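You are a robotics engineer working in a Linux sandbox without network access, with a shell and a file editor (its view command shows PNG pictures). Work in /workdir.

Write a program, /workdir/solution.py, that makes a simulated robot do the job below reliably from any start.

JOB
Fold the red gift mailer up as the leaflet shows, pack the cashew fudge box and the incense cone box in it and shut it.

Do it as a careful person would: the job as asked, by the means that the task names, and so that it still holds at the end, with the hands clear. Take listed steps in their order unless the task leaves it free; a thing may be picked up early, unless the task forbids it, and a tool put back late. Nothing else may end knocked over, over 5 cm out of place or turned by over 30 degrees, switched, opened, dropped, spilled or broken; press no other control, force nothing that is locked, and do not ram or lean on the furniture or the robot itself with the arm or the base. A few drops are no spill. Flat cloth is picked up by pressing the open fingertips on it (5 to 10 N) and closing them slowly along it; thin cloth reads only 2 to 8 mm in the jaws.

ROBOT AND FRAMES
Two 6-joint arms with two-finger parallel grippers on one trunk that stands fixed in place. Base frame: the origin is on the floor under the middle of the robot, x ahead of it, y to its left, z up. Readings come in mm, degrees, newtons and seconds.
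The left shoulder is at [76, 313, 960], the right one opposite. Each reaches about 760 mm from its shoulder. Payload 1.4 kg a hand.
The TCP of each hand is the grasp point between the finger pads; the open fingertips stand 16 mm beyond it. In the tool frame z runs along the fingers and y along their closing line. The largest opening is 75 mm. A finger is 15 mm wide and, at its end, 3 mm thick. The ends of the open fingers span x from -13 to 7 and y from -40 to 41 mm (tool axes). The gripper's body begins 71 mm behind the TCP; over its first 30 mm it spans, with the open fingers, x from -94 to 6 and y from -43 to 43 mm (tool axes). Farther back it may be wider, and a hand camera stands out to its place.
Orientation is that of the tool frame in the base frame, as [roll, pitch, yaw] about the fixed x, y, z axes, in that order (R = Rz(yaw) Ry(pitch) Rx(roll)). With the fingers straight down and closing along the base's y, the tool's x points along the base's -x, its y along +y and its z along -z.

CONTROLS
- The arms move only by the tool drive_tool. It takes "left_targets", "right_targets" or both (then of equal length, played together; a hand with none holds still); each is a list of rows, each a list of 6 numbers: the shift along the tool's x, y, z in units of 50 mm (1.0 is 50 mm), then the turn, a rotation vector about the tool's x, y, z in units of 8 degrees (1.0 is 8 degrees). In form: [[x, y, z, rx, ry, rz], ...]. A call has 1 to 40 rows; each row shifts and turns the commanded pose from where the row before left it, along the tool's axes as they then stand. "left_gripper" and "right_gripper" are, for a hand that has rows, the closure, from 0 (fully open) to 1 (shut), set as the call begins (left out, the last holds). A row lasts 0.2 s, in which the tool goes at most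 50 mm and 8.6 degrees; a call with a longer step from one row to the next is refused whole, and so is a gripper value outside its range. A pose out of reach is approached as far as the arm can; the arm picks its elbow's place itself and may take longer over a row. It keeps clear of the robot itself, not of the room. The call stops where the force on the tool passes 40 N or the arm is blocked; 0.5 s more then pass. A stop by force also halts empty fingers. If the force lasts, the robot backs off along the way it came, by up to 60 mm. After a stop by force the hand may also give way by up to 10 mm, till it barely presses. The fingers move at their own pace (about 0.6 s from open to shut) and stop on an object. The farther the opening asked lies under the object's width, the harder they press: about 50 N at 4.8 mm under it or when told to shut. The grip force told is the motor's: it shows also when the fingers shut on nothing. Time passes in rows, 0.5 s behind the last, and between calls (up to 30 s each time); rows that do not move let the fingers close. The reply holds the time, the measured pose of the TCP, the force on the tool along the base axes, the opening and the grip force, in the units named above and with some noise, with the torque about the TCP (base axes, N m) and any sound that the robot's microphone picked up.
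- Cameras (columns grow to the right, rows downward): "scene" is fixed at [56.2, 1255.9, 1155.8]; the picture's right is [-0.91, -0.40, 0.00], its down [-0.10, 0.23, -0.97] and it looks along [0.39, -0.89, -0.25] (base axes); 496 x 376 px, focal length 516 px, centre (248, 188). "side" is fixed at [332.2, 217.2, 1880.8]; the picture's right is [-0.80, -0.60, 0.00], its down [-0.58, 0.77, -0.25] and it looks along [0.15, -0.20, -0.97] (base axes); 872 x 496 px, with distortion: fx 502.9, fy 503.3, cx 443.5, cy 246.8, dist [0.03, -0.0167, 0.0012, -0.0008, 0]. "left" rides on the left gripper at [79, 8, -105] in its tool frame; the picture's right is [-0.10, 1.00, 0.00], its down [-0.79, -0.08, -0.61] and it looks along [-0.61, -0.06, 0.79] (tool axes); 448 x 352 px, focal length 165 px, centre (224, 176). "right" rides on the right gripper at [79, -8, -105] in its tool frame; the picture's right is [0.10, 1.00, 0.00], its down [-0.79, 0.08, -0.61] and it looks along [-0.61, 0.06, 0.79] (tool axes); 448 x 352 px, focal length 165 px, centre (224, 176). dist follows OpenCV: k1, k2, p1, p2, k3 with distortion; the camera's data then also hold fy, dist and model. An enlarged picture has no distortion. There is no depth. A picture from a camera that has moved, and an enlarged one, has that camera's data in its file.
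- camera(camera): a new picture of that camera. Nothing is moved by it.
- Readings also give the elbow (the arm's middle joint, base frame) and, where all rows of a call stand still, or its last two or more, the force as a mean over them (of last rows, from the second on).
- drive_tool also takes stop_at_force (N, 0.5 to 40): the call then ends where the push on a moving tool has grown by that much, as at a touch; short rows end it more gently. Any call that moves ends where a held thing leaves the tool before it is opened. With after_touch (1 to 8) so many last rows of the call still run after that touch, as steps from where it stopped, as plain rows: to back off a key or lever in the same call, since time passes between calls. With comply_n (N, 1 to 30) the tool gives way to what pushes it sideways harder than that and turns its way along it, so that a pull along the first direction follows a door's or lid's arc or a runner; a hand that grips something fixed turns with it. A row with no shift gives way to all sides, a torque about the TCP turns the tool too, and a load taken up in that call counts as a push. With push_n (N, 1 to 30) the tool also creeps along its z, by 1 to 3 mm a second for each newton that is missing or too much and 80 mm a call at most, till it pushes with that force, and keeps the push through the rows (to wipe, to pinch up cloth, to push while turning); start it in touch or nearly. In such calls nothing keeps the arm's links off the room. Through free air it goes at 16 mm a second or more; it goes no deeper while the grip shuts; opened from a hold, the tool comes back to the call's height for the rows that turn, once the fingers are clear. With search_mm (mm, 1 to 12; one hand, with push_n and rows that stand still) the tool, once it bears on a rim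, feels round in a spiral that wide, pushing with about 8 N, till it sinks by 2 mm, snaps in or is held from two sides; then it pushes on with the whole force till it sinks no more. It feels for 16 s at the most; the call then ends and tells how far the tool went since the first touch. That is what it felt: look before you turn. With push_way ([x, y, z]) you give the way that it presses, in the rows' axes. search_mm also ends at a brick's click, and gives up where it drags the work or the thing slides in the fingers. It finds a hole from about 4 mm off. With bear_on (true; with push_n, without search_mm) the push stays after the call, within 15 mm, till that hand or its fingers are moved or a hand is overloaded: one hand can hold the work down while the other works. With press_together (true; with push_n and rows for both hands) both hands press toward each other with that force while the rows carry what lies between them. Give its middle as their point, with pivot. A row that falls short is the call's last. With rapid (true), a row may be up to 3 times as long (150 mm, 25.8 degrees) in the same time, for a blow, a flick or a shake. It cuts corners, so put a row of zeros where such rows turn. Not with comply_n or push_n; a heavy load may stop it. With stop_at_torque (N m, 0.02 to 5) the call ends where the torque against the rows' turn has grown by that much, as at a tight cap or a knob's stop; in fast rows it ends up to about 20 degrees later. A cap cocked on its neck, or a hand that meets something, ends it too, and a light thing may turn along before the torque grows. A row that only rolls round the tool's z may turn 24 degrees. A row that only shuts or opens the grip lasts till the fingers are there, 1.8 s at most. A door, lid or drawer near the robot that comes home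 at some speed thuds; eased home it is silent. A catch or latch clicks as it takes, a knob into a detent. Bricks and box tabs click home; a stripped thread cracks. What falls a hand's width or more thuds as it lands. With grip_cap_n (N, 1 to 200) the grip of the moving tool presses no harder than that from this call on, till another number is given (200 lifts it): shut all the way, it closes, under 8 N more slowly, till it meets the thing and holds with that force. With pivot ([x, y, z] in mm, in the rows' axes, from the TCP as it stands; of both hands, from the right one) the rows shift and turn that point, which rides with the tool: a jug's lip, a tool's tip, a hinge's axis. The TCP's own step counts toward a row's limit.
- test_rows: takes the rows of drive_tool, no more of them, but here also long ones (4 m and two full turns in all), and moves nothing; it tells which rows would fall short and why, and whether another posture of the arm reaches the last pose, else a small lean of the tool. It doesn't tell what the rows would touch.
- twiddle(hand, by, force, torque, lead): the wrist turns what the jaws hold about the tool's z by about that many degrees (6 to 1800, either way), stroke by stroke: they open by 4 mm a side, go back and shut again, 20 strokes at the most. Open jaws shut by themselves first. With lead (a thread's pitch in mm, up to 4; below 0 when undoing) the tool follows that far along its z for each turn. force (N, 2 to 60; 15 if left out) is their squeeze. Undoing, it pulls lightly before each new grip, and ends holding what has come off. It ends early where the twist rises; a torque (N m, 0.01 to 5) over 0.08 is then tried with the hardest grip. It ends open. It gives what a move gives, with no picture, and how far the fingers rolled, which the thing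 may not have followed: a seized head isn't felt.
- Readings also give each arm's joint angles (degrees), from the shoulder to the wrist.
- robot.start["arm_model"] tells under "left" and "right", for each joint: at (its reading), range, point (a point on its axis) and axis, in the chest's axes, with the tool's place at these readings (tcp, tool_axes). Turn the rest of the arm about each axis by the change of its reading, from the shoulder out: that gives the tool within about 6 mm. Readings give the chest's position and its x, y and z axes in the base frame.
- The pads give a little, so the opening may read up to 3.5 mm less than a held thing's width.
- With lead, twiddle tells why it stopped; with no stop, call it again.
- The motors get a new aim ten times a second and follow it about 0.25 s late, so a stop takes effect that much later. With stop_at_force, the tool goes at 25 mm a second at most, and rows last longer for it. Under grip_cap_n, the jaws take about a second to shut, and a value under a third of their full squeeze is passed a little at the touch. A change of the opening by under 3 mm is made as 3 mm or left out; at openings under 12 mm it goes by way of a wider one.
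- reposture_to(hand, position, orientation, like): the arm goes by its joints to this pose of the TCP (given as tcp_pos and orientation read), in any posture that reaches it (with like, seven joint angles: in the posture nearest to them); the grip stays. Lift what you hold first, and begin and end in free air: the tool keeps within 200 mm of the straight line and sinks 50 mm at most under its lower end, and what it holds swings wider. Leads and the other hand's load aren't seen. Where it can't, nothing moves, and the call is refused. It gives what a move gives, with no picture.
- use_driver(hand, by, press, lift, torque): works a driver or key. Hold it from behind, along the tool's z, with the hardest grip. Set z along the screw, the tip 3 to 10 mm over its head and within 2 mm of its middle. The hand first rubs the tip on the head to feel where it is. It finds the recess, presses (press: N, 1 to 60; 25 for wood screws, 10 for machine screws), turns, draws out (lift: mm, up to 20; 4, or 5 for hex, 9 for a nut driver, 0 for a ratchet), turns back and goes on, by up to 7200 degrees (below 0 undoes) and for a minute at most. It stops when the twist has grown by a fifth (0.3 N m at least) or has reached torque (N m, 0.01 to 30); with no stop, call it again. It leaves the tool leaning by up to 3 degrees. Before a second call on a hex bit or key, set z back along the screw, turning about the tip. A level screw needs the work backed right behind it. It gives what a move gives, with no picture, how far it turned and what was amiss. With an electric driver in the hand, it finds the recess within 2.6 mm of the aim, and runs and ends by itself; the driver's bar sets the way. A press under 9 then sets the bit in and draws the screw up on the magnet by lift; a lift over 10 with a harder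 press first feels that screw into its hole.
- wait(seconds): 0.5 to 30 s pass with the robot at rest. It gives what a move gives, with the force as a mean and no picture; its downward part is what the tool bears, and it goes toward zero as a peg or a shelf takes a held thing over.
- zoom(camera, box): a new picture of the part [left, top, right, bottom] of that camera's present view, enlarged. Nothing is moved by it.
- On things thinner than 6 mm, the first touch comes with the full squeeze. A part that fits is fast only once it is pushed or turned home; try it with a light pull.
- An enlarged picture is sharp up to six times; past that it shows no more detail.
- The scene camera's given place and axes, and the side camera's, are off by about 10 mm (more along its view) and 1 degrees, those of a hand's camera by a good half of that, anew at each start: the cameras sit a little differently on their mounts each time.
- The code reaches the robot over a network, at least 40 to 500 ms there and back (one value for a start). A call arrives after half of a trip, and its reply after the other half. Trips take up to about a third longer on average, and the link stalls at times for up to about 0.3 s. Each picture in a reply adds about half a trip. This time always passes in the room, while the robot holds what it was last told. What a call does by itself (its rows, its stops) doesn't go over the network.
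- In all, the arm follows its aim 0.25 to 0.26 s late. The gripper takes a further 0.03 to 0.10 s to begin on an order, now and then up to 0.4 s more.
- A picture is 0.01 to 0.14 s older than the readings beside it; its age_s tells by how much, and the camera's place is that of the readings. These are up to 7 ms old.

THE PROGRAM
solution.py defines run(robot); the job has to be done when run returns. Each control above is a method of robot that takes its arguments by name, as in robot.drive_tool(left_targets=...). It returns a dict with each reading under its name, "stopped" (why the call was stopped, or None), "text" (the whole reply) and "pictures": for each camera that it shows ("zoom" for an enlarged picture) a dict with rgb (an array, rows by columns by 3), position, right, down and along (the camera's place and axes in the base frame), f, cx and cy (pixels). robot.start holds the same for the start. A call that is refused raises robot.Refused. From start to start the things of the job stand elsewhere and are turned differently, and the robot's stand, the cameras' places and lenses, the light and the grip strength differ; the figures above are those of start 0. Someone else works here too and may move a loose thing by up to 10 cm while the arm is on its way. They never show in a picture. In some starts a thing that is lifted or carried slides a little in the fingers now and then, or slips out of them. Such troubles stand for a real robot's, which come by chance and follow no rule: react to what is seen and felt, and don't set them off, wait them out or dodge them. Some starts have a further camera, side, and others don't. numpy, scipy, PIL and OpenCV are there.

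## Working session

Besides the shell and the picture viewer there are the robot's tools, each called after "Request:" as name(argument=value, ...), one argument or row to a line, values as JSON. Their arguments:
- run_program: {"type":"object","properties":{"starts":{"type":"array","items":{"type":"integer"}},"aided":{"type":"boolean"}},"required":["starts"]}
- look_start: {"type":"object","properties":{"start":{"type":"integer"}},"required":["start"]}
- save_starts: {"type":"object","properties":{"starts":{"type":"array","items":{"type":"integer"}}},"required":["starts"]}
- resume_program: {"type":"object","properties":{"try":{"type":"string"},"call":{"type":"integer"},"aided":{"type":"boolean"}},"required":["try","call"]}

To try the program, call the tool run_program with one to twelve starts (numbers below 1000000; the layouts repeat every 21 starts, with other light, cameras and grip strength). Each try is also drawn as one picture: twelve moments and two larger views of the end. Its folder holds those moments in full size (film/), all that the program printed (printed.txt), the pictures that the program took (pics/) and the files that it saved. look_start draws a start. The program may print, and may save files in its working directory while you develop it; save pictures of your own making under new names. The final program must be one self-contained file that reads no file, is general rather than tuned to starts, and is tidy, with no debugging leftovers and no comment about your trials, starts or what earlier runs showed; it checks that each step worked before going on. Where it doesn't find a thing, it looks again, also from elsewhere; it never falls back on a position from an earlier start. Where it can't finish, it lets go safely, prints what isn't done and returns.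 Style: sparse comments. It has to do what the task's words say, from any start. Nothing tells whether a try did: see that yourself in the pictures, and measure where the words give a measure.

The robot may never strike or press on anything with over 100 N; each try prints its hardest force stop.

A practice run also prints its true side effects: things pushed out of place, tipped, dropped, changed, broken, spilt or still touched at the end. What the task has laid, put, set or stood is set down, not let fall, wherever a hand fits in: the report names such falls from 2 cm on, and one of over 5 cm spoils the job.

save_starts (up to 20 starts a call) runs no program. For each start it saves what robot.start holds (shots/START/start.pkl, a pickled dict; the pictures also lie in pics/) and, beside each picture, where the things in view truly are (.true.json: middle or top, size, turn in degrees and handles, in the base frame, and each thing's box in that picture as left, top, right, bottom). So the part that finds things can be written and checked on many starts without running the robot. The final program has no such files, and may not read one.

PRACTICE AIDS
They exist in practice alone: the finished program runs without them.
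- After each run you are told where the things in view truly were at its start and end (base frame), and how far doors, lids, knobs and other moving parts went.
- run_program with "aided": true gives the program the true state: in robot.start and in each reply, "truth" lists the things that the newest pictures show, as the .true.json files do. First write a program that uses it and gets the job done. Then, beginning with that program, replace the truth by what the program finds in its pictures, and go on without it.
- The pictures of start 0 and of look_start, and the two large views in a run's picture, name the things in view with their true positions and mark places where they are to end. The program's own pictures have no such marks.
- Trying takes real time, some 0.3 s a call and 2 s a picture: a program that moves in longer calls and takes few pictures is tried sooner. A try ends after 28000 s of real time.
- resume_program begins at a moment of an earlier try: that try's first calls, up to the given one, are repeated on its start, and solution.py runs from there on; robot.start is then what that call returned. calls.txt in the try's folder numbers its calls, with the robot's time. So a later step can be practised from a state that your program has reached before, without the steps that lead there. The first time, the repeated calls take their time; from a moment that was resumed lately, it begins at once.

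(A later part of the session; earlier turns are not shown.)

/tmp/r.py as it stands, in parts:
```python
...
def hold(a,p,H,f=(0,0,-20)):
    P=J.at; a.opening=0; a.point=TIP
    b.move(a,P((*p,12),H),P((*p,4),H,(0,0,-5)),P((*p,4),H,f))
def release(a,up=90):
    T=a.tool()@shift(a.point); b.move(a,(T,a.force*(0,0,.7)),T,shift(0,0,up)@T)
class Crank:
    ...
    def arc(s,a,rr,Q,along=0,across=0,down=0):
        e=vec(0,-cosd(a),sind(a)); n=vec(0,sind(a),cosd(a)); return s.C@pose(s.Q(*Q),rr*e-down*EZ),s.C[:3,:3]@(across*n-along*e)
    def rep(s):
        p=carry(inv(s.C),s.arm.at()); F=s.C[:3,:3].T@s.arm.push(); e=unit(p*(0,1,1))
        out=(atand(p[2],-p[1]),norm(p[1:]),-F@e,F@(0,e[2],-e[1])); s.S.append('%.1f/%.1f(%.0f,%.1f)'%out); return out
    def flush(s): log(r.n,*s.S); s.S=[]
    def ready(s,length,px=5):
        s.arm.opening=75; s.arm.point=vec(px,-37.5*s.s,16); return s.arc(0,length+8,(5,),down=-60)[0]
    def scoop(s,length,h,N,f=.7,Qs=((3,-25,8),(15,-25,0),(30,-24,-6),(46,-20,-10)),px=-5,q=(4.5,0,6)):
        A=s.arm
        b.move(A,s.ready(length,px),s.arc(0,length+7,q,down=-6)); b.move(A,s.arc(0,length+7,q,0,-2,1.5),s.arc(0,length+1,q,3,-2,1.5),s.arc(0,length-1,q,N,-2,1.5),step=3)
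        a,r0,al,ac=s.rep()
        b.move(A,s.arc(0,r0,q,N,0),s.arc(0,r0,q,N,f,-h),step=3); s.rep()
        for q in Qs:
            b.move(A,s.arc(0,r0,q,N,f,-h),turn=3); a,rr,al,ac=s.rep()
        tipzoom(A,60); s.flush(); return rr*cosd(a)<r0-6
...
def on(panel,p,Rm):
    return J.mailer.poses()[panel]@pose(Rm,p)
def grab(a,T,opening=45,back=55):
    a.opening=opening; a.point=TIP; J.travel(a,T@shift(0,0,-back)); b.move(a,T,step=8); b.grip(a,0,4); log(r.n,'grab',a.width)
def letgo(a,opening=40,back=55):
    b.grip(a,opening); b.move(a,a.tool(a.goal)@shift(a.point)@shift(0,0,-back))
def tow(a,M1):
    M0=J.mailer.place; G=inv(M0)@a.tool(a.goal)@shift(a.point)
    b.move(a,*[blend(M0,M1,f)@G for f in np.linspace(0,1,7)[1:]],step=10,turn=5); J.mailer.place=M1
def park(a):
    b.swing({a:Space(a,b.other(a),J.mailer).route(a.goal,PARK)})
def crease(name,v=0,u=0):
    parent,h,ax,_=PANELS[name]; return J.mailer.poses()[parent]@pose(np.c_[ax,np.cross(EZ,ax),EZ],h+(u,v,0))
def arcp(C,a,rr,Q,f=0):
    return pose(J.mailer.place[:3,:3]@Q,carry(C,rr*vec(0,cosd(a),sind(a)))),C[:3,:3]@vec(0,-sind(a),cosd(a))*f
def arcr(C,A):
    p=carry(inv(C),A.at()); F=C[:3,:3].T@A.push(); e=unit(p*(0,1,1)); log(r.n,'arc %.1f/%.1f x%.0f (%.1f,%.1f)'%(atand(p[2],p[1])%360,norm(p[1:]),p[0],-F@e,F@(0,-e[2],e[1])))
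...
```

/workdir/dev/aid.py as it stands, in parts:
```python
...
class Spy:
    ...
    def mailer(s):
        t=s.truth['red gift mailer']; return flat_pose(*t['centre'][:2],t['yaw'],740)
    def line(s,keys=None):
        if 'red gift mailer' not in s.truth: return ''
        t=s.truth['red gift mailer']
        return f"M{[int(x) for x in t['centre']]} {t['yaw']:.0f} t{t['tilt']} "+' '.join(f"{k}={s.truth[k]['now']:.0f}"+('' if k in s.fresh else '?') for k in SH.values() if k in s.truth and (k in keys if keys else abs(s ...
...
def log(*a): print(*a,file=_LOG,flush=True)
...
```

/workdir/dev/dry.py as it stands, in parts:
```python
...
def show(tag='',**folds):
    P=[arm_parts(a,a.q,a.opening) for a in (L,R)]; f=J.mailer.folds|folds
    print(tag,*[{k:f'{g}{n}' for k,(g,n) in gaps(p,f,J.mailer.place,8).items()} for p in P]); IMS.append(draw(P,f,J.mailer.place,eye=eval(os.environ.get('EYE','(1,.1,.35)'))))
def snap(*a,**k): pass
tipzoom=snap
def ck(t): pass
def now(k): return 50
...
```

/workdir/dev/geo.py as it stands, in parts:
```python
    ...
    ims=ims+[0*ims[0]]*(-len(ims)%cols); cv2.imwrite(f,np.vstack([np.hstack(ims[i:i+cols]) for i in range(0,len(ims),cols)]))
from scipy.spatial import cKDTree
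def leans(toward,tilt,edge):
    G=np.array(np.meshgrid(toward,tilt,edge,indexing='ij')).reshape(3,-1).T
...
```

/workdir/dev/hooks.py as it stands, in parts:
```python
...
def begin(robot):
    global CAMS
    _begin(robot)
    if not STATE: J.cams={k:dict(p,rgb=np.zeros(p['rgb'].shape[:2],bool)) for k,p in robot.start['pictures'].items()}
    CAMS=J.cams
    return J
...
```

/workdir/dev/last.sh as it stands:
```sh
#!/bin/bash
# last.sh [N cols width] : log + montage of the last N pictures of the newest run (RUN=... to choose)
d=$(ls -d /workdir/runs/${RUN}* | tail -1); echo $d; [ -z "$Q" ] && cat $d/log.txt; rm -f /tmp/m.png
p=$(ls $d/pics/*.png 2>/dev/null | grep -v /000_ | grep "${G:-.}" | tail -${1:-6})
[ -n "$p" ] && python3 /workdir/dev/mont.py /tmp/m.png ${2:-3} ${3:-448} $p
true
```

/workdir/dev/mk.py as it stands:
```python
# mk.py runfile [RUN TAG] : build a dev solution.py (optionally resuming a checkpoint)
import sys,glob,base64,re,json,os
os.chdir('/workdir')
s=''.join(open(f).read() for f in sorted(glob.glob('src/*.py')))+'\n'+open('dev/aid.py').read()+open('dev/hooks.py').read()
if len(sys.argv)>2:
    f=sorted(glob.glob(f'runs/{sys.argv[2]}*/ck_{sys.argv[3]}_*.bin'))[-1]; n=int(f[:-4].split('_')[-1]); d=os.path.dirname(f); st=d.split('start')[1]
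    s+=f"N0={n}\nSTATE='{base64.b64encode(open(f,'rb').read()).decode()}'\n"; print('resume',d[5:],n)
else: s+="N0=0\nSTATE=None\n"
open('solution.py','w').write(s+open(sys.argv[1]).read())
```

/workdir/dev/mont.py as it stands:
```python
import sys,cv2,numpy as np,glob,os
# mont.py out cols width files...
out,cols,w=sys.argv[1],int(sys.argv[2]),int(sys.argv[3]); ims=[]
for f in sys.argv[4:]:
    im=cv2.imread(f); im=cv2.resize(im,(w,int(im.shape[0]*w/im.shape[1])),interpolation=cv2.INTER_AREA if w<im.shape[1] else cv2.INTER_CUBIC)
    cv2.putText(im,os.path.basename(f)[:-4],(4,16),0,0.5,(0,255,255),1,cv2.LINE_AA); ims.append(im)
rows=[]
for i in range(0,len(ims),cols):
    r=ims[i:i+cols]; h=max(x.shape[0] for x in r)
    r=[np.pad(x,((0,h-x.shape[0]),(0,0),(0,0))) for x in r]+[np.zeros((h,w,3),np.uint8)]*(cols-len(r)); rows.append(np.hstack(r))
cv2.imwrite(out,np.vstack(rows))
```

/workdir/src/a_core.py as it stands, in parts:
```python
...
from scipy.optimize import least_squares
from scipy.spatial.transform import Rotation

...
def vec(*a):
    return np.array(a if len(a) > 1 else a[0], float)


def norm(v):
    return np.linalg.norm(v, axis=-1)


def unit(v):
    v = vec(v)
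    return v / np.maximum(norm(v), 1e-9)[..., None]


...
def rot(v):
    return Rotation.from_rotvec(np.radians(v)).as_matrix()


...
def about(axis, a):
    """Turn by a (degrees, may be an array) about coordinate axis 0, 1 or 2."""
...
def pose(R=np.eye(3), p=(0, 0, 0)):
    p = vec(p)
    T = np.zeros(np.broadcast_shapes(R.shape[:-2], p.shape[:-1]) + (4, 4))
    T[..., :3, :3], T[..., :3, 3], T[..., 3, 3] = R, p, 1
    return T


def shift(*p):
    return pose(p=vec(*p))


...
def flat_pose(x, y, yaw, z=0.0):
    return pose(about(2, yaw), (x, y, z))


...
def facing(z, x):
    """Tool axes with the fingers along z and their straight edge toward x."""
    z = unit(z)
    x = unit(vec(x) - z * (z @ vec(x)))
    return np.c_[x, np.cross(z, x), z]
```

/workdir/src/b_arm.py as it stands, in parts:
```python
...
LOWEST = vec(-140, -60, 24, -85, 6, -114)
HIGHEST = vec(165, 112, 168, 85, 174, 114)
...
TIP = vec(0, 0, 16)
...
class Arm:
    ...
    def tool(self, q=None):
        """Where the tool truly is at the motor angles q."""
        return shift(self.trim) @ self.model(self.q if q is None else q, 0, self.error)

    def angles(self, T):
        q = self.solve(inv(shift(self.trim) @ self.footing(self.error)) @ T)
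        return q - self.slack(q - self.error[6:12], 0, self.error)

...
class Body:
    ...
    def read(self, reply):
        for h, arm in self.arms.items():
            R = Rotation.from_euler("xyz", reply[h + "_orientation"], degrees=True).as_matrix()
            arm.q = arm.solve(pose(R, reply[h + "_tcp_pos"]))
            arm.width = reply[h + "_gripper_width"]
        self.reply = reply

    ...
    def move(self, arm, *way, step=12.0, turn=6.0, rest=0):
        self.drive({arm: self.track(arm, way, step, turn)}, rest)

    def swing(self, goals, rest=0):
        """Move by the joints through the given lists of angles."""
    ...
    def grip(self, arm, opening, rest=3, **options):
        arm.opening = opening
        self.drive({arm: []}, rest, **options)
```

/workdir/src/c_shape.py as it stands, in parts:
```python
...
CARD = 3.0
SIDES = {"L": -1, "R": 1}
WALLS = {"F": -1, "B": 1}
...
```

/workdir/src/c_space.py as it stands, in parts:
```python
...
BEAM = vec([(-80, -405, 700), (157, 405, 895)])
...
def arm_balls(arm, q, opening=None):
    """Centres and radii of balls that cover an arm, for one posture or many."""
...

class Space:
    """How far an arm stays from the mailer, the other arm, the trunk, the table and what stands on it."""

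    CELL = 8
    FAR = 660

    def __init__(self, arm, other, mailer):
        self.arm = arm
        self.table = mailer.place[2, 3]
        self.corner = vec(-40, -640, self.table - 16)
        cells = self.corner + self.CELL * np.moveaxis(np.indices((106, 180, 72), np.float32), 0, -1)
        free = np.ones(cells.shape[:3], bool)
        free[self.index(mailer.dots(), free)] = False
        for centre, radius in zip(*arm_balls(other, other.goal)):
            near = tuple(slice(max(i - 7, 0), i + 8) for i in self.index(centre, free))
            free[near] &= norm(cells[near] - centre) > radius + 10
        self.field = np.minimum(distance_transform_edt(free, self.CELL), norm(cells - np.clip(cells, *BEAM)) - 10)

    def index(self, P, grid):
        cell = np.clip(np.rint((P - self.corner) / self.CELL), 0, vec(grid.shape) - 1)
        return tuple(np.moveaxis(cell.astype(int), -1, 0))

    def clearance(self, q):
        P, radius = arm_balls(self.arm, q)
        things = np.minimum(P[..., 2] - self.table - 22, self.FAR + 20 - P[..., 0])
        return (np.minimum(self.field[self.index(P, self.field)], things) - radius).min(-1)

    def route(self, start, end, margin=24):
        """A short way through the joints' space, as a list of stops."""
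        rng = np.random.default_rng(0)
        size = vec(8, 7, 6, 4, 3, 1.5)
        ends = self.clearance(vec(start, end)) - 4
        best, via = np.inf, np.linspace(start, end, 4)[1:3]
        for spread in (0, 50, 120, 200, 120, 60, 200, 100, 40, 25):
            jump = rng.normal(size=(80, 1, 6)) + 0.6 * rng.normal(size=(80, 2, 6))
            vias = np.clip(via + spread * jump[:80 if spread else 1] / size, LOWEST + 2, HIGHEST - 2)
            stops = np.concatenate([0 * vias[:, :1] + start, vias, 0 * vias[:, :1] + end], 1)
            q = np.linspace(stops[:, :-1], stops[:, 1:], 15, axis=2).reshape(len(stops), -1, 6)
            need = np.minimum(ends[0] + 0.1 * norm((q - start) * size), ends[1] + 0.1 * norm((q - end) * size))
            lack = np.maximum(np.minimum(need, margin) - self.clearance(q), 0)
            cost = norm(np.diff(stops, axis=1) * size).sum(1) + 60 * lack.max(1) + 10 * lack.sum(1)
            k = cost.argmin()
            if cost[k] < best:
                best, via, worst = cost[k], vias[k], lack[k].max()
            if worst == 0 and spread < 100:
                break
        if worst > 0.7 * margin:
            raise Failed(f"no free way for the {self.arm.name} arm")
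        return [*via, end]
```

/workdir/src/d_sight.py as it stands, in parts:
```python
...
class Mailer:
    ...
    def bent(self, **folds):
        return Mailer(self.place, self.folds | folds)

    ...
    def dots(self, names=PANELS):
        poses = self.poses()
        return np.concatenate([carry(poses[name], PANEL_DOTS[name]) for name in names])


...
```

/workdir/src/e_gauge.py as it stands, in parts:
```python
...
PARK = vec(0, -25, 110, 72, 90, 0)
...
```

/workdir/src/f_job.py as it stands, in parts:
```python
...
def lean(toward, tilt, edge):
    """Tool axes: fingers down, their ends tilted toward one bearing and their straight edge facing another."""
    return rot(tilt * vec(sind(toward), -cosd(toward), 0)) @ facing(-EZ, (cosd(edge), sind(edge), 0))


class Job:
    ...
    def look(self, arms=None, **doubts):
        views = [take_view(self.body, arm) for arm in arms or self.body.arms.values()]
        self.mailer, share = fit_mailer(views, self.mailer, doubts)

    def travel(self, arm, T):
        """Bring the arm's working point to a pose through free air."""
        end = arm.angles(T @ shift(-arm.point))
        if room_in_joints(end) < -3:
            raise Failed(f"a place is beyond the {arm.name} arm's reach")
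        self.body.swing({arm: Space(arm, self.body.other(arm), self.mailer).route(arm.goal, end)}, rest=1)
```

Request:
resume_program(
  try="037_start28",
  call=149,
  aided=true,
)

```text
start 28: the program ran to its end; ended at 665 s after 54 calls; force stops 0; side effects: gift box is still touched; picture: runs/039_start28/film.png
truly, at the start (base frame, mm): red gift mailer middle [498.0, 224.0, 741.0], turned -60.0 degrees; cashew fudge box middle [391.0, -28.0, 753.0], turned 169.0 degrees; red gift mailer inside top [502.0, 226.0, 743.0], turned -60.0 degrees; incense cone box middle [376.0, -120.0, 752.0], turned 174.0 degrees; red gift mailer left front ear middle [355.0, 288.0, 741.0], turned to -0.0 degrees (shut 90.0, open 0.0); red gift mailer front wall middle [418.0, 177.0, 741.0], turned to 0.0 degrees (shut 90.0, open 0.0); red gift mailer left outer wall middle [431.0, 341.0, 741.0], turned to 0.0 degrees (shut 90.0, open 0.0); red gift mailer left wall top middle [413.0, 371.0, 741.0], turned to 0.0 degrees (shut 90.0, open 0.0); red gift mailer left inner wall middle [396.0, 400.0, 741.0], turned to 0.0 degrees (shut 90.0, open 0.0); red gift mailer left back ear middle [514.0, 380.0, 741.0], turned to 0.0 degrees (shut 90.0, open 0.0); red gift mailer right front ear middle [483.0, 67.0, 741.0], turned to -0.0 degrees (shut 90.0, open 0.0); red gift mailer back wall middle [579.0, 270.0, 741.0], turned to -0.0 degrees (shut 90.0, open 0.0); red gift mailer right outer wall middle [566.0, 107.0, 741.0], turned to 0.0 degrees (shut 90.0, open 0.0); red gift mailer right wall top middle [583.0, 77.0, 741.0], turned to 0.0 degrees (shut 90.0, open 0.0); gold gift tray middle [384.0, -72.0, 746.0], turned 171.0 degrees; red gift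 mailer left lid wing middle [601.0, 416.0, 741.0], turned to 0.0 degrees (shut 90.0, open 0.0)
truly, at the end (base frame, mm): red gift mailer middle [401.0, 292.0, 741.0], turned -87.0 degrees; cashew fudge box middle [391.0, -28.0, 753.0], turned 169.0 degrees; red gift mailer inside top [405.0, 292.0, 743.0], turned -87.0 degrees; incense cone box middle [376.0, -120.0, 752.0], turned 174.0 degrees; red gift mailer left front ear middle [347.0, 403.0, 777.0], turned to 58.2 degrees (shut 90.0, open 0.0); red gift mailer right outer wall middle [407.0, 157.0, 742.0], turned to 0.4 degrees (shut 90.0, open 0.0); red gift mailer right front ear middle [335.0, 161.0, 770.0], turned to -3.9 degrees (shut 90.0, open 0.0); red gift mailer left outer wall middle [394.0, 426.0, 741.0], turned to -0.0 degrees (shut 90.0, open 0.0); red gift mailer left wall top middle [392.0, 461.0, 742.0], turned to 0.1 degrees (shut 90.0, open 0.0); red gift mailer right wall top middle [409.0, 122.0, 742.0], turned to -0.0 degrees (shut 90.0, open 0.0); red gift mailer left inner wall middle [391.0, 495.0, 742.0], turned to -0.0 degrees (shut 90.0, open 0.0); red gift mailer front wall middle [330.0, 288.0, 771.0], turned to 72.6 degrees (shut 90.0, open 0.0); red gift mailer right inner wall middle [411.0, 88.0, 742.0], turned to -0.0 degrees (shut 90.0, open 0.0); red gift mailer right back ear middle [494.0, 169.0, 757.0], turned to -0.0 degrees (shut 90.0, open 0.0); red gift mailer back wall middle [489.0, 296.0, 758.0], turned to 31.0 degrees (shut 90.0, open 0.0); red gift mailer left back ear middle [482.0, 423.0, 757.0], turned to 0.0 degrees (shut 90.0, open 0.0)
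truly, parts that move: red gift mailer left front ear turns from 90 (shut) to 0 (open) degrees: -0 at the start, -4 to 99.4 on the way, 58.2 at the end; red gift mailer front wall turns from 90 (shut) to 0 (open) degrees: 0 at the start, 0 to 80.2 on the way, 72.6 at the end; red gift mailer left outer wall turns from 90 (shut) to 0 (open) degrees: 0 at the start, 0 to 0 on the way, -0 at the end; red gift mailer left wall top turns from 90 (shut) to 0 (open) degrees: 0 at the start, 0 to 0.2 on the way, 0.1 at the end; red gift mailer left inner wall turns from 90 (shut) to 0 (open) degrees: 0 at the start, 0 to 0 on the way, -0 at the end; red gift mailer left back ear turns from 90 (shut) to 0 (open) degrees: 0 at the start, 0 to 0 on the way, 0 at the end; red gift mailer right front ear turns from 90 (shut) to 0 (open) degrees: -0 at the start, -4 to -0 on the way, -3.9 at the end; red gift mailer back wall turns from 90 (shut) to 0 (open) degrees: -0 at the start, -0 to 31 on the way, 31 at the end
```

```bash
cd /workdir && G=zoom dev/last.sh 1
```

```text
/workdir/runs/039_start28
153 fit [401.4 292.2 740.3] -87.4 F=76 B=29 lid=40 q=0.77
0 1 341.9 21
158 tip F=76.2 B=31.0 earFL=44.5 earFR=-4.0
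0 4 356.5 44
167 tip F=73.9 B=31.0 earFL=51.1 earFR=-4.0
0 6 378.3 78
180 tip F=72.9 B=31.0 earFL=54.5 earFR=-4.0
182 tip F=72.9 B=31.0 earFL=95.4 earFR=-4.0
1 1 412.8 131
185 tip F=72.8 B=31.0 earFL=55.8 earFR=-4.0
187 tip F=72.8 B=31.0 earFL=96.9 earFR=-4.0
2 1 477.7 220
191 tip F=72.7 B=31.0 earFL=57.2 earFR=-4.0
193 tip F=72.7 B=31.0 earFL=98.3 earFR=-4.0
4 1 603.8 404
199 tip F=72.6 B=31.0 earFL=58.2 earFR=-3.9
201 tip F=72.6 B=31.0 earFL=58.2 earFR=-3.9
203 tip F=72.6 B=31.0 earFL=58.2 earFR=-3.9
```

```bash
cd /workdir
cat >> dev/y1.py <<'E'
def back():
    P=J.at; U=-40; k=Crank(L,(U,61.5),-90,180); H=lean(90,52,180); R.opening=0; R.point=TIP
    J.travel(L,k.ready(239.3,-5)); J.travel(R,P((U,-50,70),H)); J.look(); hold(R,(U,-50),H,(0,3,-20))
    k.scoop(239.3,12,5,.6)
    b.move(L,*[k.arc(*w) for w in ((8,236,(50,-20,-8),2,1.5),(20,230,(52,-25,-3),1.5,2),(35,222,(50,-25),1,2),(50,220,(45,-25),0,1),(68,220,(45,-25),0,1))],step=8,turn=3); k.rep(); k.flush(); tipzoom(L,150)
    b.move(L,*[k.arc(a,220,(48,-25)) for a in (55,40,22)],k.arc(22,262,(48,-25))); L.point=TIP; b.grip(L,0); ck('Bup')
    q=(50,-20)
    b.move(L,k.arc(21,262,q),*[k.arc(a,215,q,0,(a-20)/60) for a in np.linspace(21,92,8)],k.arc(90,140,q,1,2),k.arc(88,62,q,2,4)); show('B90',B=90); k.rep(); tipzoom(L,150)
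    for i in range(2):
        b.move(L,*[k.arc(a,60,(50-(a-90)/3,-20),0,4.5) for a in np.linspace(100,133,4)],step=6); show('B135',B=135); k.rep(); k.flush(); snap(0,0,80,200)
        b.move(L,*[k.arc(a,60,(50-(a-90)/3,-20),0,(a-70)/20) for a in (115,100,82)],step=8)
    b.move(L,L.tool(L.goal)@shift(0,0,-70)); release(R,70); J.mailer.folds['B']=70; J.look(B=15,lid=5); log(r.line())
def front():
    P=J.at; U=-70; c=Crank(R,(U,-61.5),90,180); H=lean(-90,8,180)@about(1,-10); L.opening=0; L.point=TIP
    J.travel(R,c.ready(63,-5)); J.travel(L,P((U+10,25,70),H)); J.look(B=5); hold(L,(U+10,18),H,(0,-3,-26)); show('hold')
    c.scoop(63,8,7,2.5)
    b.move(R,c.arc(18,60,(50,-15,-8),4,5),c.arc(32,55,(50,-8,-3),2,6),c.arc(48,48,(48,),0,4),step=4,turn=3); show('F50',F=50); c.rep(); c.flush(); tipzoom(R,100)
    b.move(R,c.arc(16,52,(48,)),c.arc(15,75,(48,)),step=6); R.point=TIP; b.grip(R,0)
    b.move(R,c.arc(20,85,(48,)),c.arc(12,75,(48,)),c.arc(12,52,(48,)))
    way=lambda A,f:[c.arc(a,52,(np.interp(a,(25,90,150),(48,42,42)),),0,f*np.interp(a,(30,70,120,140),(0,3.5,4,5))) for a in A]
    for i in range(2):
        b.move(R,*way(np.linspace(45,136,8),1),step=8); show('F',F=138); c.rep(); c.flush(); tipzoom(R,100)
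        b.move(R,*way(np.linspace(120,45,5),0),step=12)
    b.move(R,c.arc(50,110,(30,))); release(L,80); J.mailer.folds['F']=72; J.look(F=10,B=10,lid=5); log(r.line())
def turn(x,y,yaw):
    park(R); grab(L,on('F',(-35,-61.5-42,0),facing((0,1,0),(-1,0,0)))); tow(L,flat_pose(x,y,yaw,J.mailer.place[2,3])); letgo(L); J.look(F=5,B=5)
def ear(A,name,top=158,reps=2):
    s=SIDES[name[-1]]; w=WALLS[name[-2]]; C=crease(name,w*(61.5+22))
    Q=lambda a:lean(90+90*s,45,-90)@about(1,np.interp(a,(0,120),(-35,0) if w<0 else (0,-35)))
    A.opening=0; A.point=TIP; J.travel(A,arcp(C,-22,90,Q(0))[0]); b.move(A,arcp(C,-30,50,Q(0))); show(name); a0=-20
    for i in range(reps):
        b.move(A,*[arcp(C,a,45,Q(a),1.5) for a in np.linspace(a0,top,9)],step=10); arcr(C,A); tipzoom(A,120); a0=50
        if not i: show('top',**{name:top+7})
        b.move(A,*[arcp(C,a,45,Q(a)) for a in np.linspace(top,a0,6)[1:]],step=16)
    b.move(A,A.tool(A.goal)@shift(0,0,-45)); J.mailer.folds[name]=85
E
cat dev/y1.py > /tmp/r.py; cat >> /tmp/r.py <<'E'
def run(robot):
    begin(robot); P=J.at
    back(); ck('B'); front(); ck('F'); turn(400,290,-88); ck('P2')
    H=lean(150,35,-90); R.opening=0; J.travel(R,P((85,-10,70),H)); hold(R,(85,-10),H)
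    ear(L,'earFL'); ck('e1'); ear(L,'earBL'); J.look(F=5,B=5,earFL=10,earBL=10); snap(-90,0,30,110); ck('ears')
E
python3 dev/mk.py /tmp/r.py 031 drag && python3 dev/dry.py
```

```text
resume 031_start28 57
back:1032<run:1062 room -9 l4 | arms 94 cam BEAM | table 17 plate
B90 {'B': '-2f0', 'lid': '-2f0'} {'table': '2f0', 'base': '-1f0', 'F': '4f0'}
B135 {'B': '-2f0', 'lid': '-1f0'} {'table': '2f0', 'base': '-1f0', 'F': '4f0', 'tuck': '4j5'}
B135 {'B': '-2f0', 'lid': '-1f0'} {'table': '2f0', 'base': '-1f0', 'F': '4f0', 'tuck': '4j5'}
travel:894<front:1039<run:1062 room 2 l4 | arms 24 j5 j5 | table 103 f2
hold {'table': '2f0', 'base': '0f0'} {}
scoop:1001<front:1040<run:1062 room 19 r4 | arms 10 j5 j5 | table 43 f2
scoop:1001<front:1040<run:1062 room 24 r3 | arms 1 j5 j5 | table 42 f2
scoop:1003<front:1040<run:1062 room 23 r4 | arms 1 j5 j5 | table 43 f2
scoop:1005<front:1040<run:1062 room 27 r4 | arms 3 j5 j5 | table 43 f2
scoop:1005<front:1040<run:1062 room 54 r6 | arms 18 plate f2 | table 39 f2
F50 {'table': '2f0', 'base': '0f0'} {'F': '0f0'}
F {'table': '2f0', 'base': '0f0'} {'F': '0f0'}
F {'table': '2f0', 'base': '0f0'} {'F': '0f0'}
travel:894<ear:1054<run:1064 room 2 l6 | arms 55 plate j5 | table 21 cam
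earFL {'earFL': '7f1'} {'table': '0f0', 'base': '-2f0'}
top {'earFL': '-2f0', 'F': '6f0'} {'table': '0f0', 'base': '-2f0'}Traceback (most recent call last):
  File "/workdir/dev/dry.py", line 39, in <module>
    try: run(Fake()); print('dry ok')
         ~~~^^^^^^^^
  File "solution", line 1064, in run
  File "solution", line 1054, in ear
  File "solution", line 893, in travel
Failed: a place is beyond the left arm's reach
```

```bash
cd /workdir && python3 - <<'E'
p='/workdir/src/c_space.py'; s=open(p).read()
a=s.index("class Space:"); b=s.index("    def route(")
s=s[:a]+'''class Space:
    """How far an arm stays from the trunk, the table, given dots and the other arm in given postures."""

    CELL = 8
    FAR = 675

    def __init__(self, arm, table, dots, other=None, postures=()):
        self.arm, self.table = arm, table
        self.corner = vec(-40, -640, table - 16)
        cells = np.float32(self.corner) + self.CELL * np.moveaxis(np.indices((100, 180, 70), np.float32), 0, -1)
        free = np.ones(cells.shape[:3], bool)
        free[self.index(np.r_[dots, [self.corner]], free)] = False
        for q in postures:
            for centre, radius in zip(*arm_balls(other, q)):
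                near = tuple(slice(max(i - 7, 0), i + 8) for i in self.index(centre, free))
                free[near] &= norm(cells[near] - centre) > radius + 14
        self.field = distance_transform_edt(free, self.CELL)

    def index(self, P, grid):
        cell = np.clip(np.rint((P - self.corner) / self.CELL), 0, vec(grid.shape) - 1)
        return tuple(np.moveaxis(cell.astype(int), -1, 0))

    def distance(self, P):
        trunk = norm(P - np.clip(P, *BEAM)) - 8
        return np.minimum(self.field[self.index(P, self.field)], np.minimum(trunk, self.FAR - P[..., 0]))

    def clearance(self, q):
        P, radius = arm_balls(self.arm, q)
        return (np.minimum(self.distance(P), P[..., 2] - self.table - 22) - radius).min(-1)

    def lack(self, T, mailer):
        """By how much the arm lacks room with its working point at the poses T; the fingertips may touch."""
        arm = self.arm
        q = arm.angles(T @ shift(-arm.point))
        P, radius = arm_balls(arm, q)
        card = cKDTree(mailer).query(P, distance_upper_bound=62)[0] - CARD / 2
        near = np.interp(radius, (3.5, 5, 6, 10, 14), (-9, -2, 1.5, 8, 14)) - np.minimum(card, P[..., 2] - self.table)
        cramped = (vec(10, 10, 22, 12, 10, 10) - np.minimum(q - LOWEST, HIGHEST - q)).max(-1)
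        return np.maximum((np.maximum(near, 20 - self.distance(P)) + radius).max(-1), cramped)

    def stroke(self, poses, states, freedom):
        """Turn the hand away from the wished poses as little as gives it room; tells what room still lacks."""
        rng = np.random.default_rng(0)
        turns = unit(rng.normal(size=(300, 3))) * np.linspace(0, 1, 300)[:, None] ** 0.45 * freedom
        choices = vec(poses)[:, None] @ pose(rot(turns))
        lacks = vec([self.lack(T, dots) for T, dots in zip(choices, states)])
        apart = (norm(turns[:, None] - turns) / 6) ** 2
        total, before = np.zeros(len(turns)), []
        for lack in lacks:
            before.append((total + apart).argmin(1))
            total = (total + apart).min(1) + np.maximum(lack, 0) ** 2 + (norm(turns) / 10) ** 2
        picks = [total.argmin()]
        for links in before[:0:-1]:
            picks.insert(0, links[picks[0]])
        return choices[range(len(picks)), picks], lacks[range(len(picks)), picks].max()

'''+s[b:]
open(p,'w').write(s)
p='/workdir/src/a_core.py'; s=open(p).read()
s=s.replace("from scipy.spatial.transform","from scipy.spatial import cKDTree\nfrom scipy.spatial.transform"); open(p,'w').write(s)
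p='/workdir/src/f_job.py'; s=open(p).read()
s=s.replace("""        self.body.swing({arm: Space(arm, self.body.other(arm), self.mailer).route(arm.goal, end)}, rest=1)
""","""        self.go(arm, end)

    def space(self, arm, dots=np.zeros((0, 3)), postures=None):
        other = self.body.other(arm)
        return Space(arm, self.mailer.place[2, 3], dots, other, [other.goal] if postures is None else postures)

    def go(self, arm, q):
        self.body.swing({arm: self.space(arm, self.mailer.dots()).route(arm.goal, q)}, rest=1)
"""); open(p,'w').write(s)
p='/workdir/dev/y1.py'; s=open(p).read()
s=s.replace("    b.swing({a:Space(a,b.other(a),J.mailer).route(a.goal,PARK)})","    J.go(a,PARK)")
s=s.replace("    q=(50,-20)\n","    q=(50,-33)\n")
a=s.index("def front():"); b=s.index("def turn(")
s=s[:a]+'''def front1():
    P=J.at; U=-70; c=Crank(R,(U,-61.5),90,180); H=lean(-90,30,180); L.opening=0; L.point=TIP
    J.travel(L,P((U+10,25,70),H)); J.travel(R,c.ready(63,-5)); J.look(); hold(L,(U+10,5),H,(0,-3,-22))
    c.scoop(63,8,7,2.5)
    b.move(R,c.arc(18,60,(50,-15,-8),4,5),c.arc(28,55,(50,-8,-3),1,6),step=4,turn=3); c.rep(); c.flush(); tipzoom(R,100)
    b.move(R,c.arc(10,55,(48,)),c.arc(10,75,(48,)),c.arc(40,110,(40,)),step=6); release(L); J.mailer.folds['F']=20
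def front2():
    P=J.at; U=-70; c=Crank(R,(U,-61.5),90,180); H=lean(-90,8,180)@about(1,-10); L.opening=R.opening=0; L.point=R.point=TIP
    J.travel(R,c.arc(40,110,(45,))[0]); J.travel(L,P((U+10,25,70),H)); J.look(B=5,F=8); hold(L,(U+10,25),H,(0,-2,-20))
    b.move(R,c.arc(12,78,(46,)),c.arc(7,72,(46,)),c.arc(9,58,(46,)))
    way=lambda A,f:[c.arc(a,52,(np.interp(a,(25,90,150),(48,42,42)),),0,f*np.interp(a,(20,70,120,140),(0,3.5,4,5))) for a in A]
    for i in range(2):
        b.move(R,*way(np.linspace(30+20*i,136,8),1),step=8); show('F',F=138); c.rep(); c.flush(); tipzoom(R,100)
        b.move(R,*way(np.linspace(120,45,5),0),step=12)
    b.move(R,c.arc(50,110,(30,))); release(L,80); J.mailer.folds['F']=72; J.look(F=10,B=10,lid=5); log(r.line())
'''+s[b:]
s=s[:s.index("def ear(")]+'''def ear(A,name,top=158,reps=2):
    s=SIDES[name[-1]]; w=WALLS[name[-2]]; C=crease(name,w*(61.5+22)); A.opening=0; A.point=TIP
    Q=lambda a:lean(90+90*s,42,-90)@about(1,np.interp(a,(0,120),(-35,0) if w<0 else (0,-35)))
    an=np.linspace(-25,top,8)
    W,lack=J.space(A).stroke([arcp(C,a,47,Q(a))[0] for a in an],[J.mailer.bent(**{name:max(a+14,0)}).dots() for a in an],35); log(name,'lack',lack); dbg(name,lack,W)
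    F=[arcp(C,a,47,Q(a),1.5*(a>0))[1] for a in an]
    J.travel(A,W[0]@shift(0,0,-45)); b.move(A,W[0]); show(name); k=1
    for i in range(reps):
        b.move(A,*list(zip(W,F))[k:],step=10); arcr(C,A); tipzoom(A,120); k=4
        if not i: show('top',**{name:top+7})
        b.move(A,*W[-2:2:-1],step=16)
    b.move(A,W[3]@shift(0,0,-60)); J.mailer.folds[name]=85
'''
open(p,'w').write(s)
E
cat >> dev/aid.py <<'E'
def dbg(*a): pass
E
sed -i 's/^def ck(t): pass/def ck(t): pass\ndef dbg(n,l,W):\n    Q=J.mailer.place[:3,:3].T@vec(W)[:,:3,:3]; print(n,"lack %.1f"%l,*["(%.0f,%.0f,%.0f)"%(atand(q[1,2],q[0,2]),np.degrees(np.arccos(-q[2,2])),atand(q[1,0],q[0,0])) for q in Q])/' dev/dry.py
cat dev/y1.py > /tmp/r.py; cat >> /tmp/r.py <<'E'
def run(robot):
    begin(robot); P=J.at
    front1(); back(); ck('B'); front2(); ck('F'); turn(415,278,-76); ck('P2')
    H=lean(150,35,-90); R.opening=0; park(L); J.travel(R,P((85,-10,70),H)); hold(R,(85,-10),H)
    ear(L,'earFL'); ck('e1'); ear(L,'earBL'); J.look(F=5,B=5,earFL=10,earBL=10); snap(-90,0,30,110); ck('ears')
E
python3 dev/mk.py /tmp/r.py 031 drag && time python3 dev/dry.py
```

```text
resume 031_start28 57
B90 {'B': '-2f0', 'lid': '-2f0'} {'table': '2f0', 'base': '-1f0', 'F': '2f2'}
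B135 {'B': '-2f0', 'lid': '-1f0'} {'table': '2f0', 'base': '-1f0', 'F': '2f2', 'tuck': '4j5'}
B135 {'B': '-2f0', 'lid': '-1f0'} {'table': '2f0', 'base': '-1f0', 'F': '2f2', 'tuck': '4j5'}
F {'table': '2f0', 'base': '0f0', 'lid': '6plate'} {'F': '0f0'}
F {'table': '2f0', 'base': '0f0', 'lid': '6plate'} {'F': '0f0'}
earFL lack 3.5 (17,59,-79) (17,59,-80) (20,54,-80) (18,51,-82) (14,46,-82) (6,42,-87) (0,42,-90) (0,42,-90)
earFL {'earFL': '-2f0'} {'table': '0f0', 'base': '-2f0'}
top {'F': '8f0', 'earFL': '-1f0'} {'table': '0f0', 'base': '-2f0'}
earBL lack 4.5 (4,48,-89) (4,48,-89) (15,43,-84) (25,45,-79) (37,43,-78) (48,48,-80) (43,49,-93) (40,54,-99)Traceback (most recent call last):
  File "/workdir/dev/dry.py", line 41, in <module>
    try: run(Fake()); print('dry ok')
         ~~~^^^^^^^^
  File "solution", line 1108, in run
  File "solution", line 1098, in ear
  File "solution", line 923, in travel
Failed: a place is beyond the left arm's reach

real	0m7.243s
user	0m7.020s
sys	0m0.337s
```

```bash
cd /workdir && python3 - <<'E'
p='/workdir/dev/y1.py'; s=open(p).read()
s=s.replace("an=np.linspace(-25,top,8)","an=np.r_[-55,np.linspace(-25,top,8)]").replace("J.travel(A,W[0]@shift(0,0,-45)); b.move(A,W[0]); show(name); k=1","J.travel(A,W[0]); show(name); k=1").replace("k=4\n","k=5\n").replace("W[-2:2:-1]","W[-2:3:-1]").replace("W[3]@shift","W[4]@shift")
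s=s.replace("stroke([arcp(C,a,47,Q(a))[0] for a in an]","stroke([shift(0,0,20)@arcp(C,-35,68,Q(a))[0] if a<-50 else arcp(C,a,47,Q(a))[0] for a in an]")
open(p,'w').write(s)
E
cat dev/y1.py > /tmp/r.py; cat >> /tmp/r.py <<'E'
def run(robot):
    begin(robot); P=J.at
    front1(); back(); ck('B'); front2(); ck('F'); turn(415,278,-76); ck('P2')
    H=lean(150,35,-90); R.opening=0; park(L); J.travel(R,P((85,-10,70),H)); hold(R,(85,-10),H)
    ear(L,'earFL'); ck('e1'); ear(L,'earBL'); J.look(F=5,B=5,earFL=10,earBL=10); snap(-90,0,30,110); ck('ears')
E
python3 dev/mk.py /tmp/r.py 031 drag && python3 dev/dry.py | tail -7
```

```text
resume 031_start28 57
earFL lack 3.5 (17,59,-79) (17,59,-79) (17,59,-80) (20,54,-80) (18,51,-82) (14,46,-82) (6,42,-87) (0,42,-90) (0,42,-90)
earFL {} {'table': '0f0', 'base': '-2f0'}
top {'F': '8f0', 'earFL': '-1f0'} {'table': '0f0', 'base': '-2f0'}
earBL lack 4.5 (11,47,-81) (4,48,-89) (4,48,-89) (15,43,-84) (25,45,-79) (37,43,-78) (48,48,-80) (43,49,-93) (40,54,-99)
earBL {} {'table': '0f0', 'base': '-2f0'}
top {'earBL': '1f0', 'wingL': '3plate'} {'table': '0f0', 'base': '-2f0'}
dry ok
```

Request:
resume_program(
  try="031_start28",
  call=57,
  aided=true,
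)

```text
start 28: the program crashed; ended at 317 s after 74 calls; force stops 0; side effects: none; picture: runs/040_start28/film.png
truly, at the start (base frame, mm): red gift mailer middle [498.0, 224.0, 741.0], turned -60.0 degrees; cashew fudge box middle [391.0, -28.0, 753.0], turned 169.0 degrees; red gift mailer inside top [502.0, 226.0, 743.0], turned -60.0 degrees; incense cone box middle [376.0, -120.0, 752.0], turned 174.0 degrees; red gift mailer left front ear middle [355.0, 288.0, 741.0], turned to -0.0 degrees (shut 90.0, open 0.0); red gift mailer front wall middle [418.0, 177.0, 741.0], turned to 0.0 degrees (shut 90.0, open 0.0); red gift mailer left outer wall middle [431.0, 341.0, 741.0], turned to 0.0 degrees (shut 90.0, open 0.0); red gift mailer left wall top middle [413.0, 371.0, 741.0], turned to 0.0 degrees (shut 90.0, open 0.0); red gift mailer left inner wall middle [396.0, 400.0, 741.0], turned to 0.0 degrees (shut 90.0, open 0.0); red gift mailer left back ear middle [514.0, 380.0, 741.0], turned to 0.0 degrees (shut 90.0, open 0.0); red gift mailer right front ear middle [483.0, 67.0, 741.0], turned to -0.0 degrees (shut 90.0, open 0.0); red gift mailer back wall middle [579.0, 270.0, 741.0], turned to -0.0 degrees (shut 90.0, open 0.0); red gift mailer right outer wall middle [566.0, 107.0, 741.0], turned to 0.0 degrees (shut 90.0, open 0.0); red gift mailer right wall top middle [583.0, 77.0, 741.0], turned to 0.0 degrees (shut 90.0, open 0.0); gold gift tray middle [384.0, -72.0, 746.0], turned 171.0 degrees; red gift mailer left lid wing middle [601.0, 416.0, 741.0], turned to 0.0 degrees (shut 90.0, open 0.0)
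truly, at the end (base frame, mm): red gift mailer middle [429.0, 201.0, 741.0], turned -12.0 degrees; cashew fudge box middle [391.0, -28.0, 753.0], turned 169.0 degrees; red gift mailer inside top [430.0, 205.0, 743.0], turned -12.0 degrees; incense cone box middle [376.0, -120.0, 752.0], turned 174.0 degrees; red gift mailer left lid wing middle [341.0, 346.0, 849.0], turned to 0.0 degrees (shut 90.0, open 0.0); red gift mailer tuck flap middle [462.0, 364.0, 924.0], turned to 1.4 degrees (shut 90.0, open 0.0); red gift mailer lid middle [454.0, 322.0, 848.0], turned to 0.6 degrees (shut 90.0, open 0.0); red gift mailer left back ear middle [320.0, 303.0, 767.0], turned to -1.3 degrees (shut 90.0, open 0.0); red gift mailer left inner wall middle [229.0, 242.0, 742.0], turned to -0.0 degrees (shut 90.0, open 0.0); red gift mailer left wall top middle [262.0, 236.0, 742.0], turned to 0.2 degrees (shut 90.0, open 0.0); red gift mailer left outer wall middle [297.0, 229.0, 742.0], turned to 0.0 degrees (shut 90.0, open 0.0); red gift mailer back wall middle [444.0, 277.0, 769.0], turned to 59.6 degrees (shut 90.0, open 0.0); red gift mailer left front ear middle [286.0, 137.0, 742.0], turned to 0.0 degrees (shut 90.0, open 0.0); red gift mailer right lid wing middle [567.0, 299.0, 849.0], turned to 0.0 degrees (shut 90.0, open 0.0); red gift mailer front wall middle [410.0, 110.0, 742.0], turned to 1.2 degrees (shut 90.0, open 0.0); gold gift tray middle [384.0, -72.0, 746.0], turned 171.0 degrees
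truly, parts that move: red gift mailer left front ear turns from 90 (shut) to 0 (open) degrees: -0 at the start, -0 to -0 on the way, 0 at the end; red gift mailer front wall turns from 90 (shut) to 0 (open) degrees: 0 at the start, 0 to 12 on the way, 1.2 at the end; red gift mailer left outer wall turns from 90 (shut) to 0 (open) degrees: 0 at the start, 0 to 0.4 on the way, 0 at the end; red gift mailer left wall top turns from 90 (shut) to 0 (open) degrees: 0 at the start, 0 to 0.2 on the way, 0.2 at the end; red gift mailer left inner wall turns from 90 (shut) to 0 (open) degrees: 0 at the start, 0 to 0 on the way, -0 at the end; red gift mailer left back ear turns from 90 (shut) to 0 (open) degrees: 0 at the start, -4.4 to 0 on the way, -1.3 at the end; red gift mailer right front ear turns from 90 (shut) to 0 (open) degrees: -0 at the start, -0 to -0 on the way, 0 at the end; red gift mailer back wall turns from 90 (shut) to 0 (open) degrees: -0 at the start, -0 to 137.4 on the way, 59.6 at the end
Traceback (most recent call last):
  File "solution.py", line 1107, in run
    H=lean(150,35,-90); R.opening=0; park(L); J.travel(R,P((85,-10,70),H)); hold(R,(85,-10),H)
                                              ~~~~~~~~^^^^^^^^^^^^^^^^^^^^
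  File "solution.py", line 923, in travel
    raise Failed(f"a place is beyond the {arm.name} arm's reach")
<run_path>.Failed: a place is beyond the right arm's reach
```

```bash
cd /workdir && G=zoom dev/last.sh 12 4 380
```

```text
/workdir/runs/040_start28
61 fit [433.2 189.  740.3] -3.5  q=0.79
70 tip F=0.9
70 -1.2/56.9(6,-1.0) 14.0/56.9(7,-0.0) 9.4/56.5(7,3.2) 96.2/41.4(1,1.3) 94.8/55.4(0,0.9) 82.6/60.5(-1,0.4)
71 80.4/77.0(0,-0.1)
72 tip F=0.9
78 fit [432.2 190.2 740.3] -3.7 F=20 q=0.73
87 tip F=0.9 B=4.7 lid=4.3 tuck=0.9
87 -0.3/237.9(5,-2.5) 3.4/237.7(5,-0.3) 3.6/239.1(5,-1.6) 3.3/238.0(5,0.3) 3.0/239.0(5,2.3) 3.5/223.9(2,1.9)
88 67.6/220.2(-0,1.4)
89 tip F=1.4 B=57.8 lid=12.3 tuck=3.6
== ck Bup 91 97s
94 tip F=1.3 B=101.1 lid=1.6 tuck=1.4
95 94.9/63.9(2,3.7) 131.7/67.4(2,6.0)
96 snap F=1 B=136 lid=1 tuck=1 earBL=-2
98 133.0/64.7(1,6.6)
99 snap F=1 B=137 lid=1 tuck=1 earBL=-4
104 fit [434.8 190.9 740.3] -3.8 F=20 B=68 lid=2 q=0.59
M[432, 188, 741] -4 t0 F=1 B=69 tuck=1 earBL=-1
== ck B 104 139s
109 fit [435.  191.3 740.3] -3.6 B=70 lid=2 q=0.76
112 143.1/48.9(0,1.4)
113 tip F=1.3 B=69.1 lid=0.8 earBL=-1.2 earBR=-1.2
115 144.6/49.2(0,-0.8)
116 tip F=1.3 B=69.1 lid=0.8 earBL=-1.2 earBR=-1.2
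121 fit [436.2 192.5 740.3] -2.9 F=80 B=73 lid=-3 q=0.47
M[432, 188, 741] -4 t0 F=1 B=69 tuck=1 earBL=-1 earBR=-1?
== ck F 121 181s
125 grab 0.0
130 fit [391.9 314.8 740.3] -70.0 F=86 B=76 lid=-3 q=0.10
== ck P2 130 196s
```

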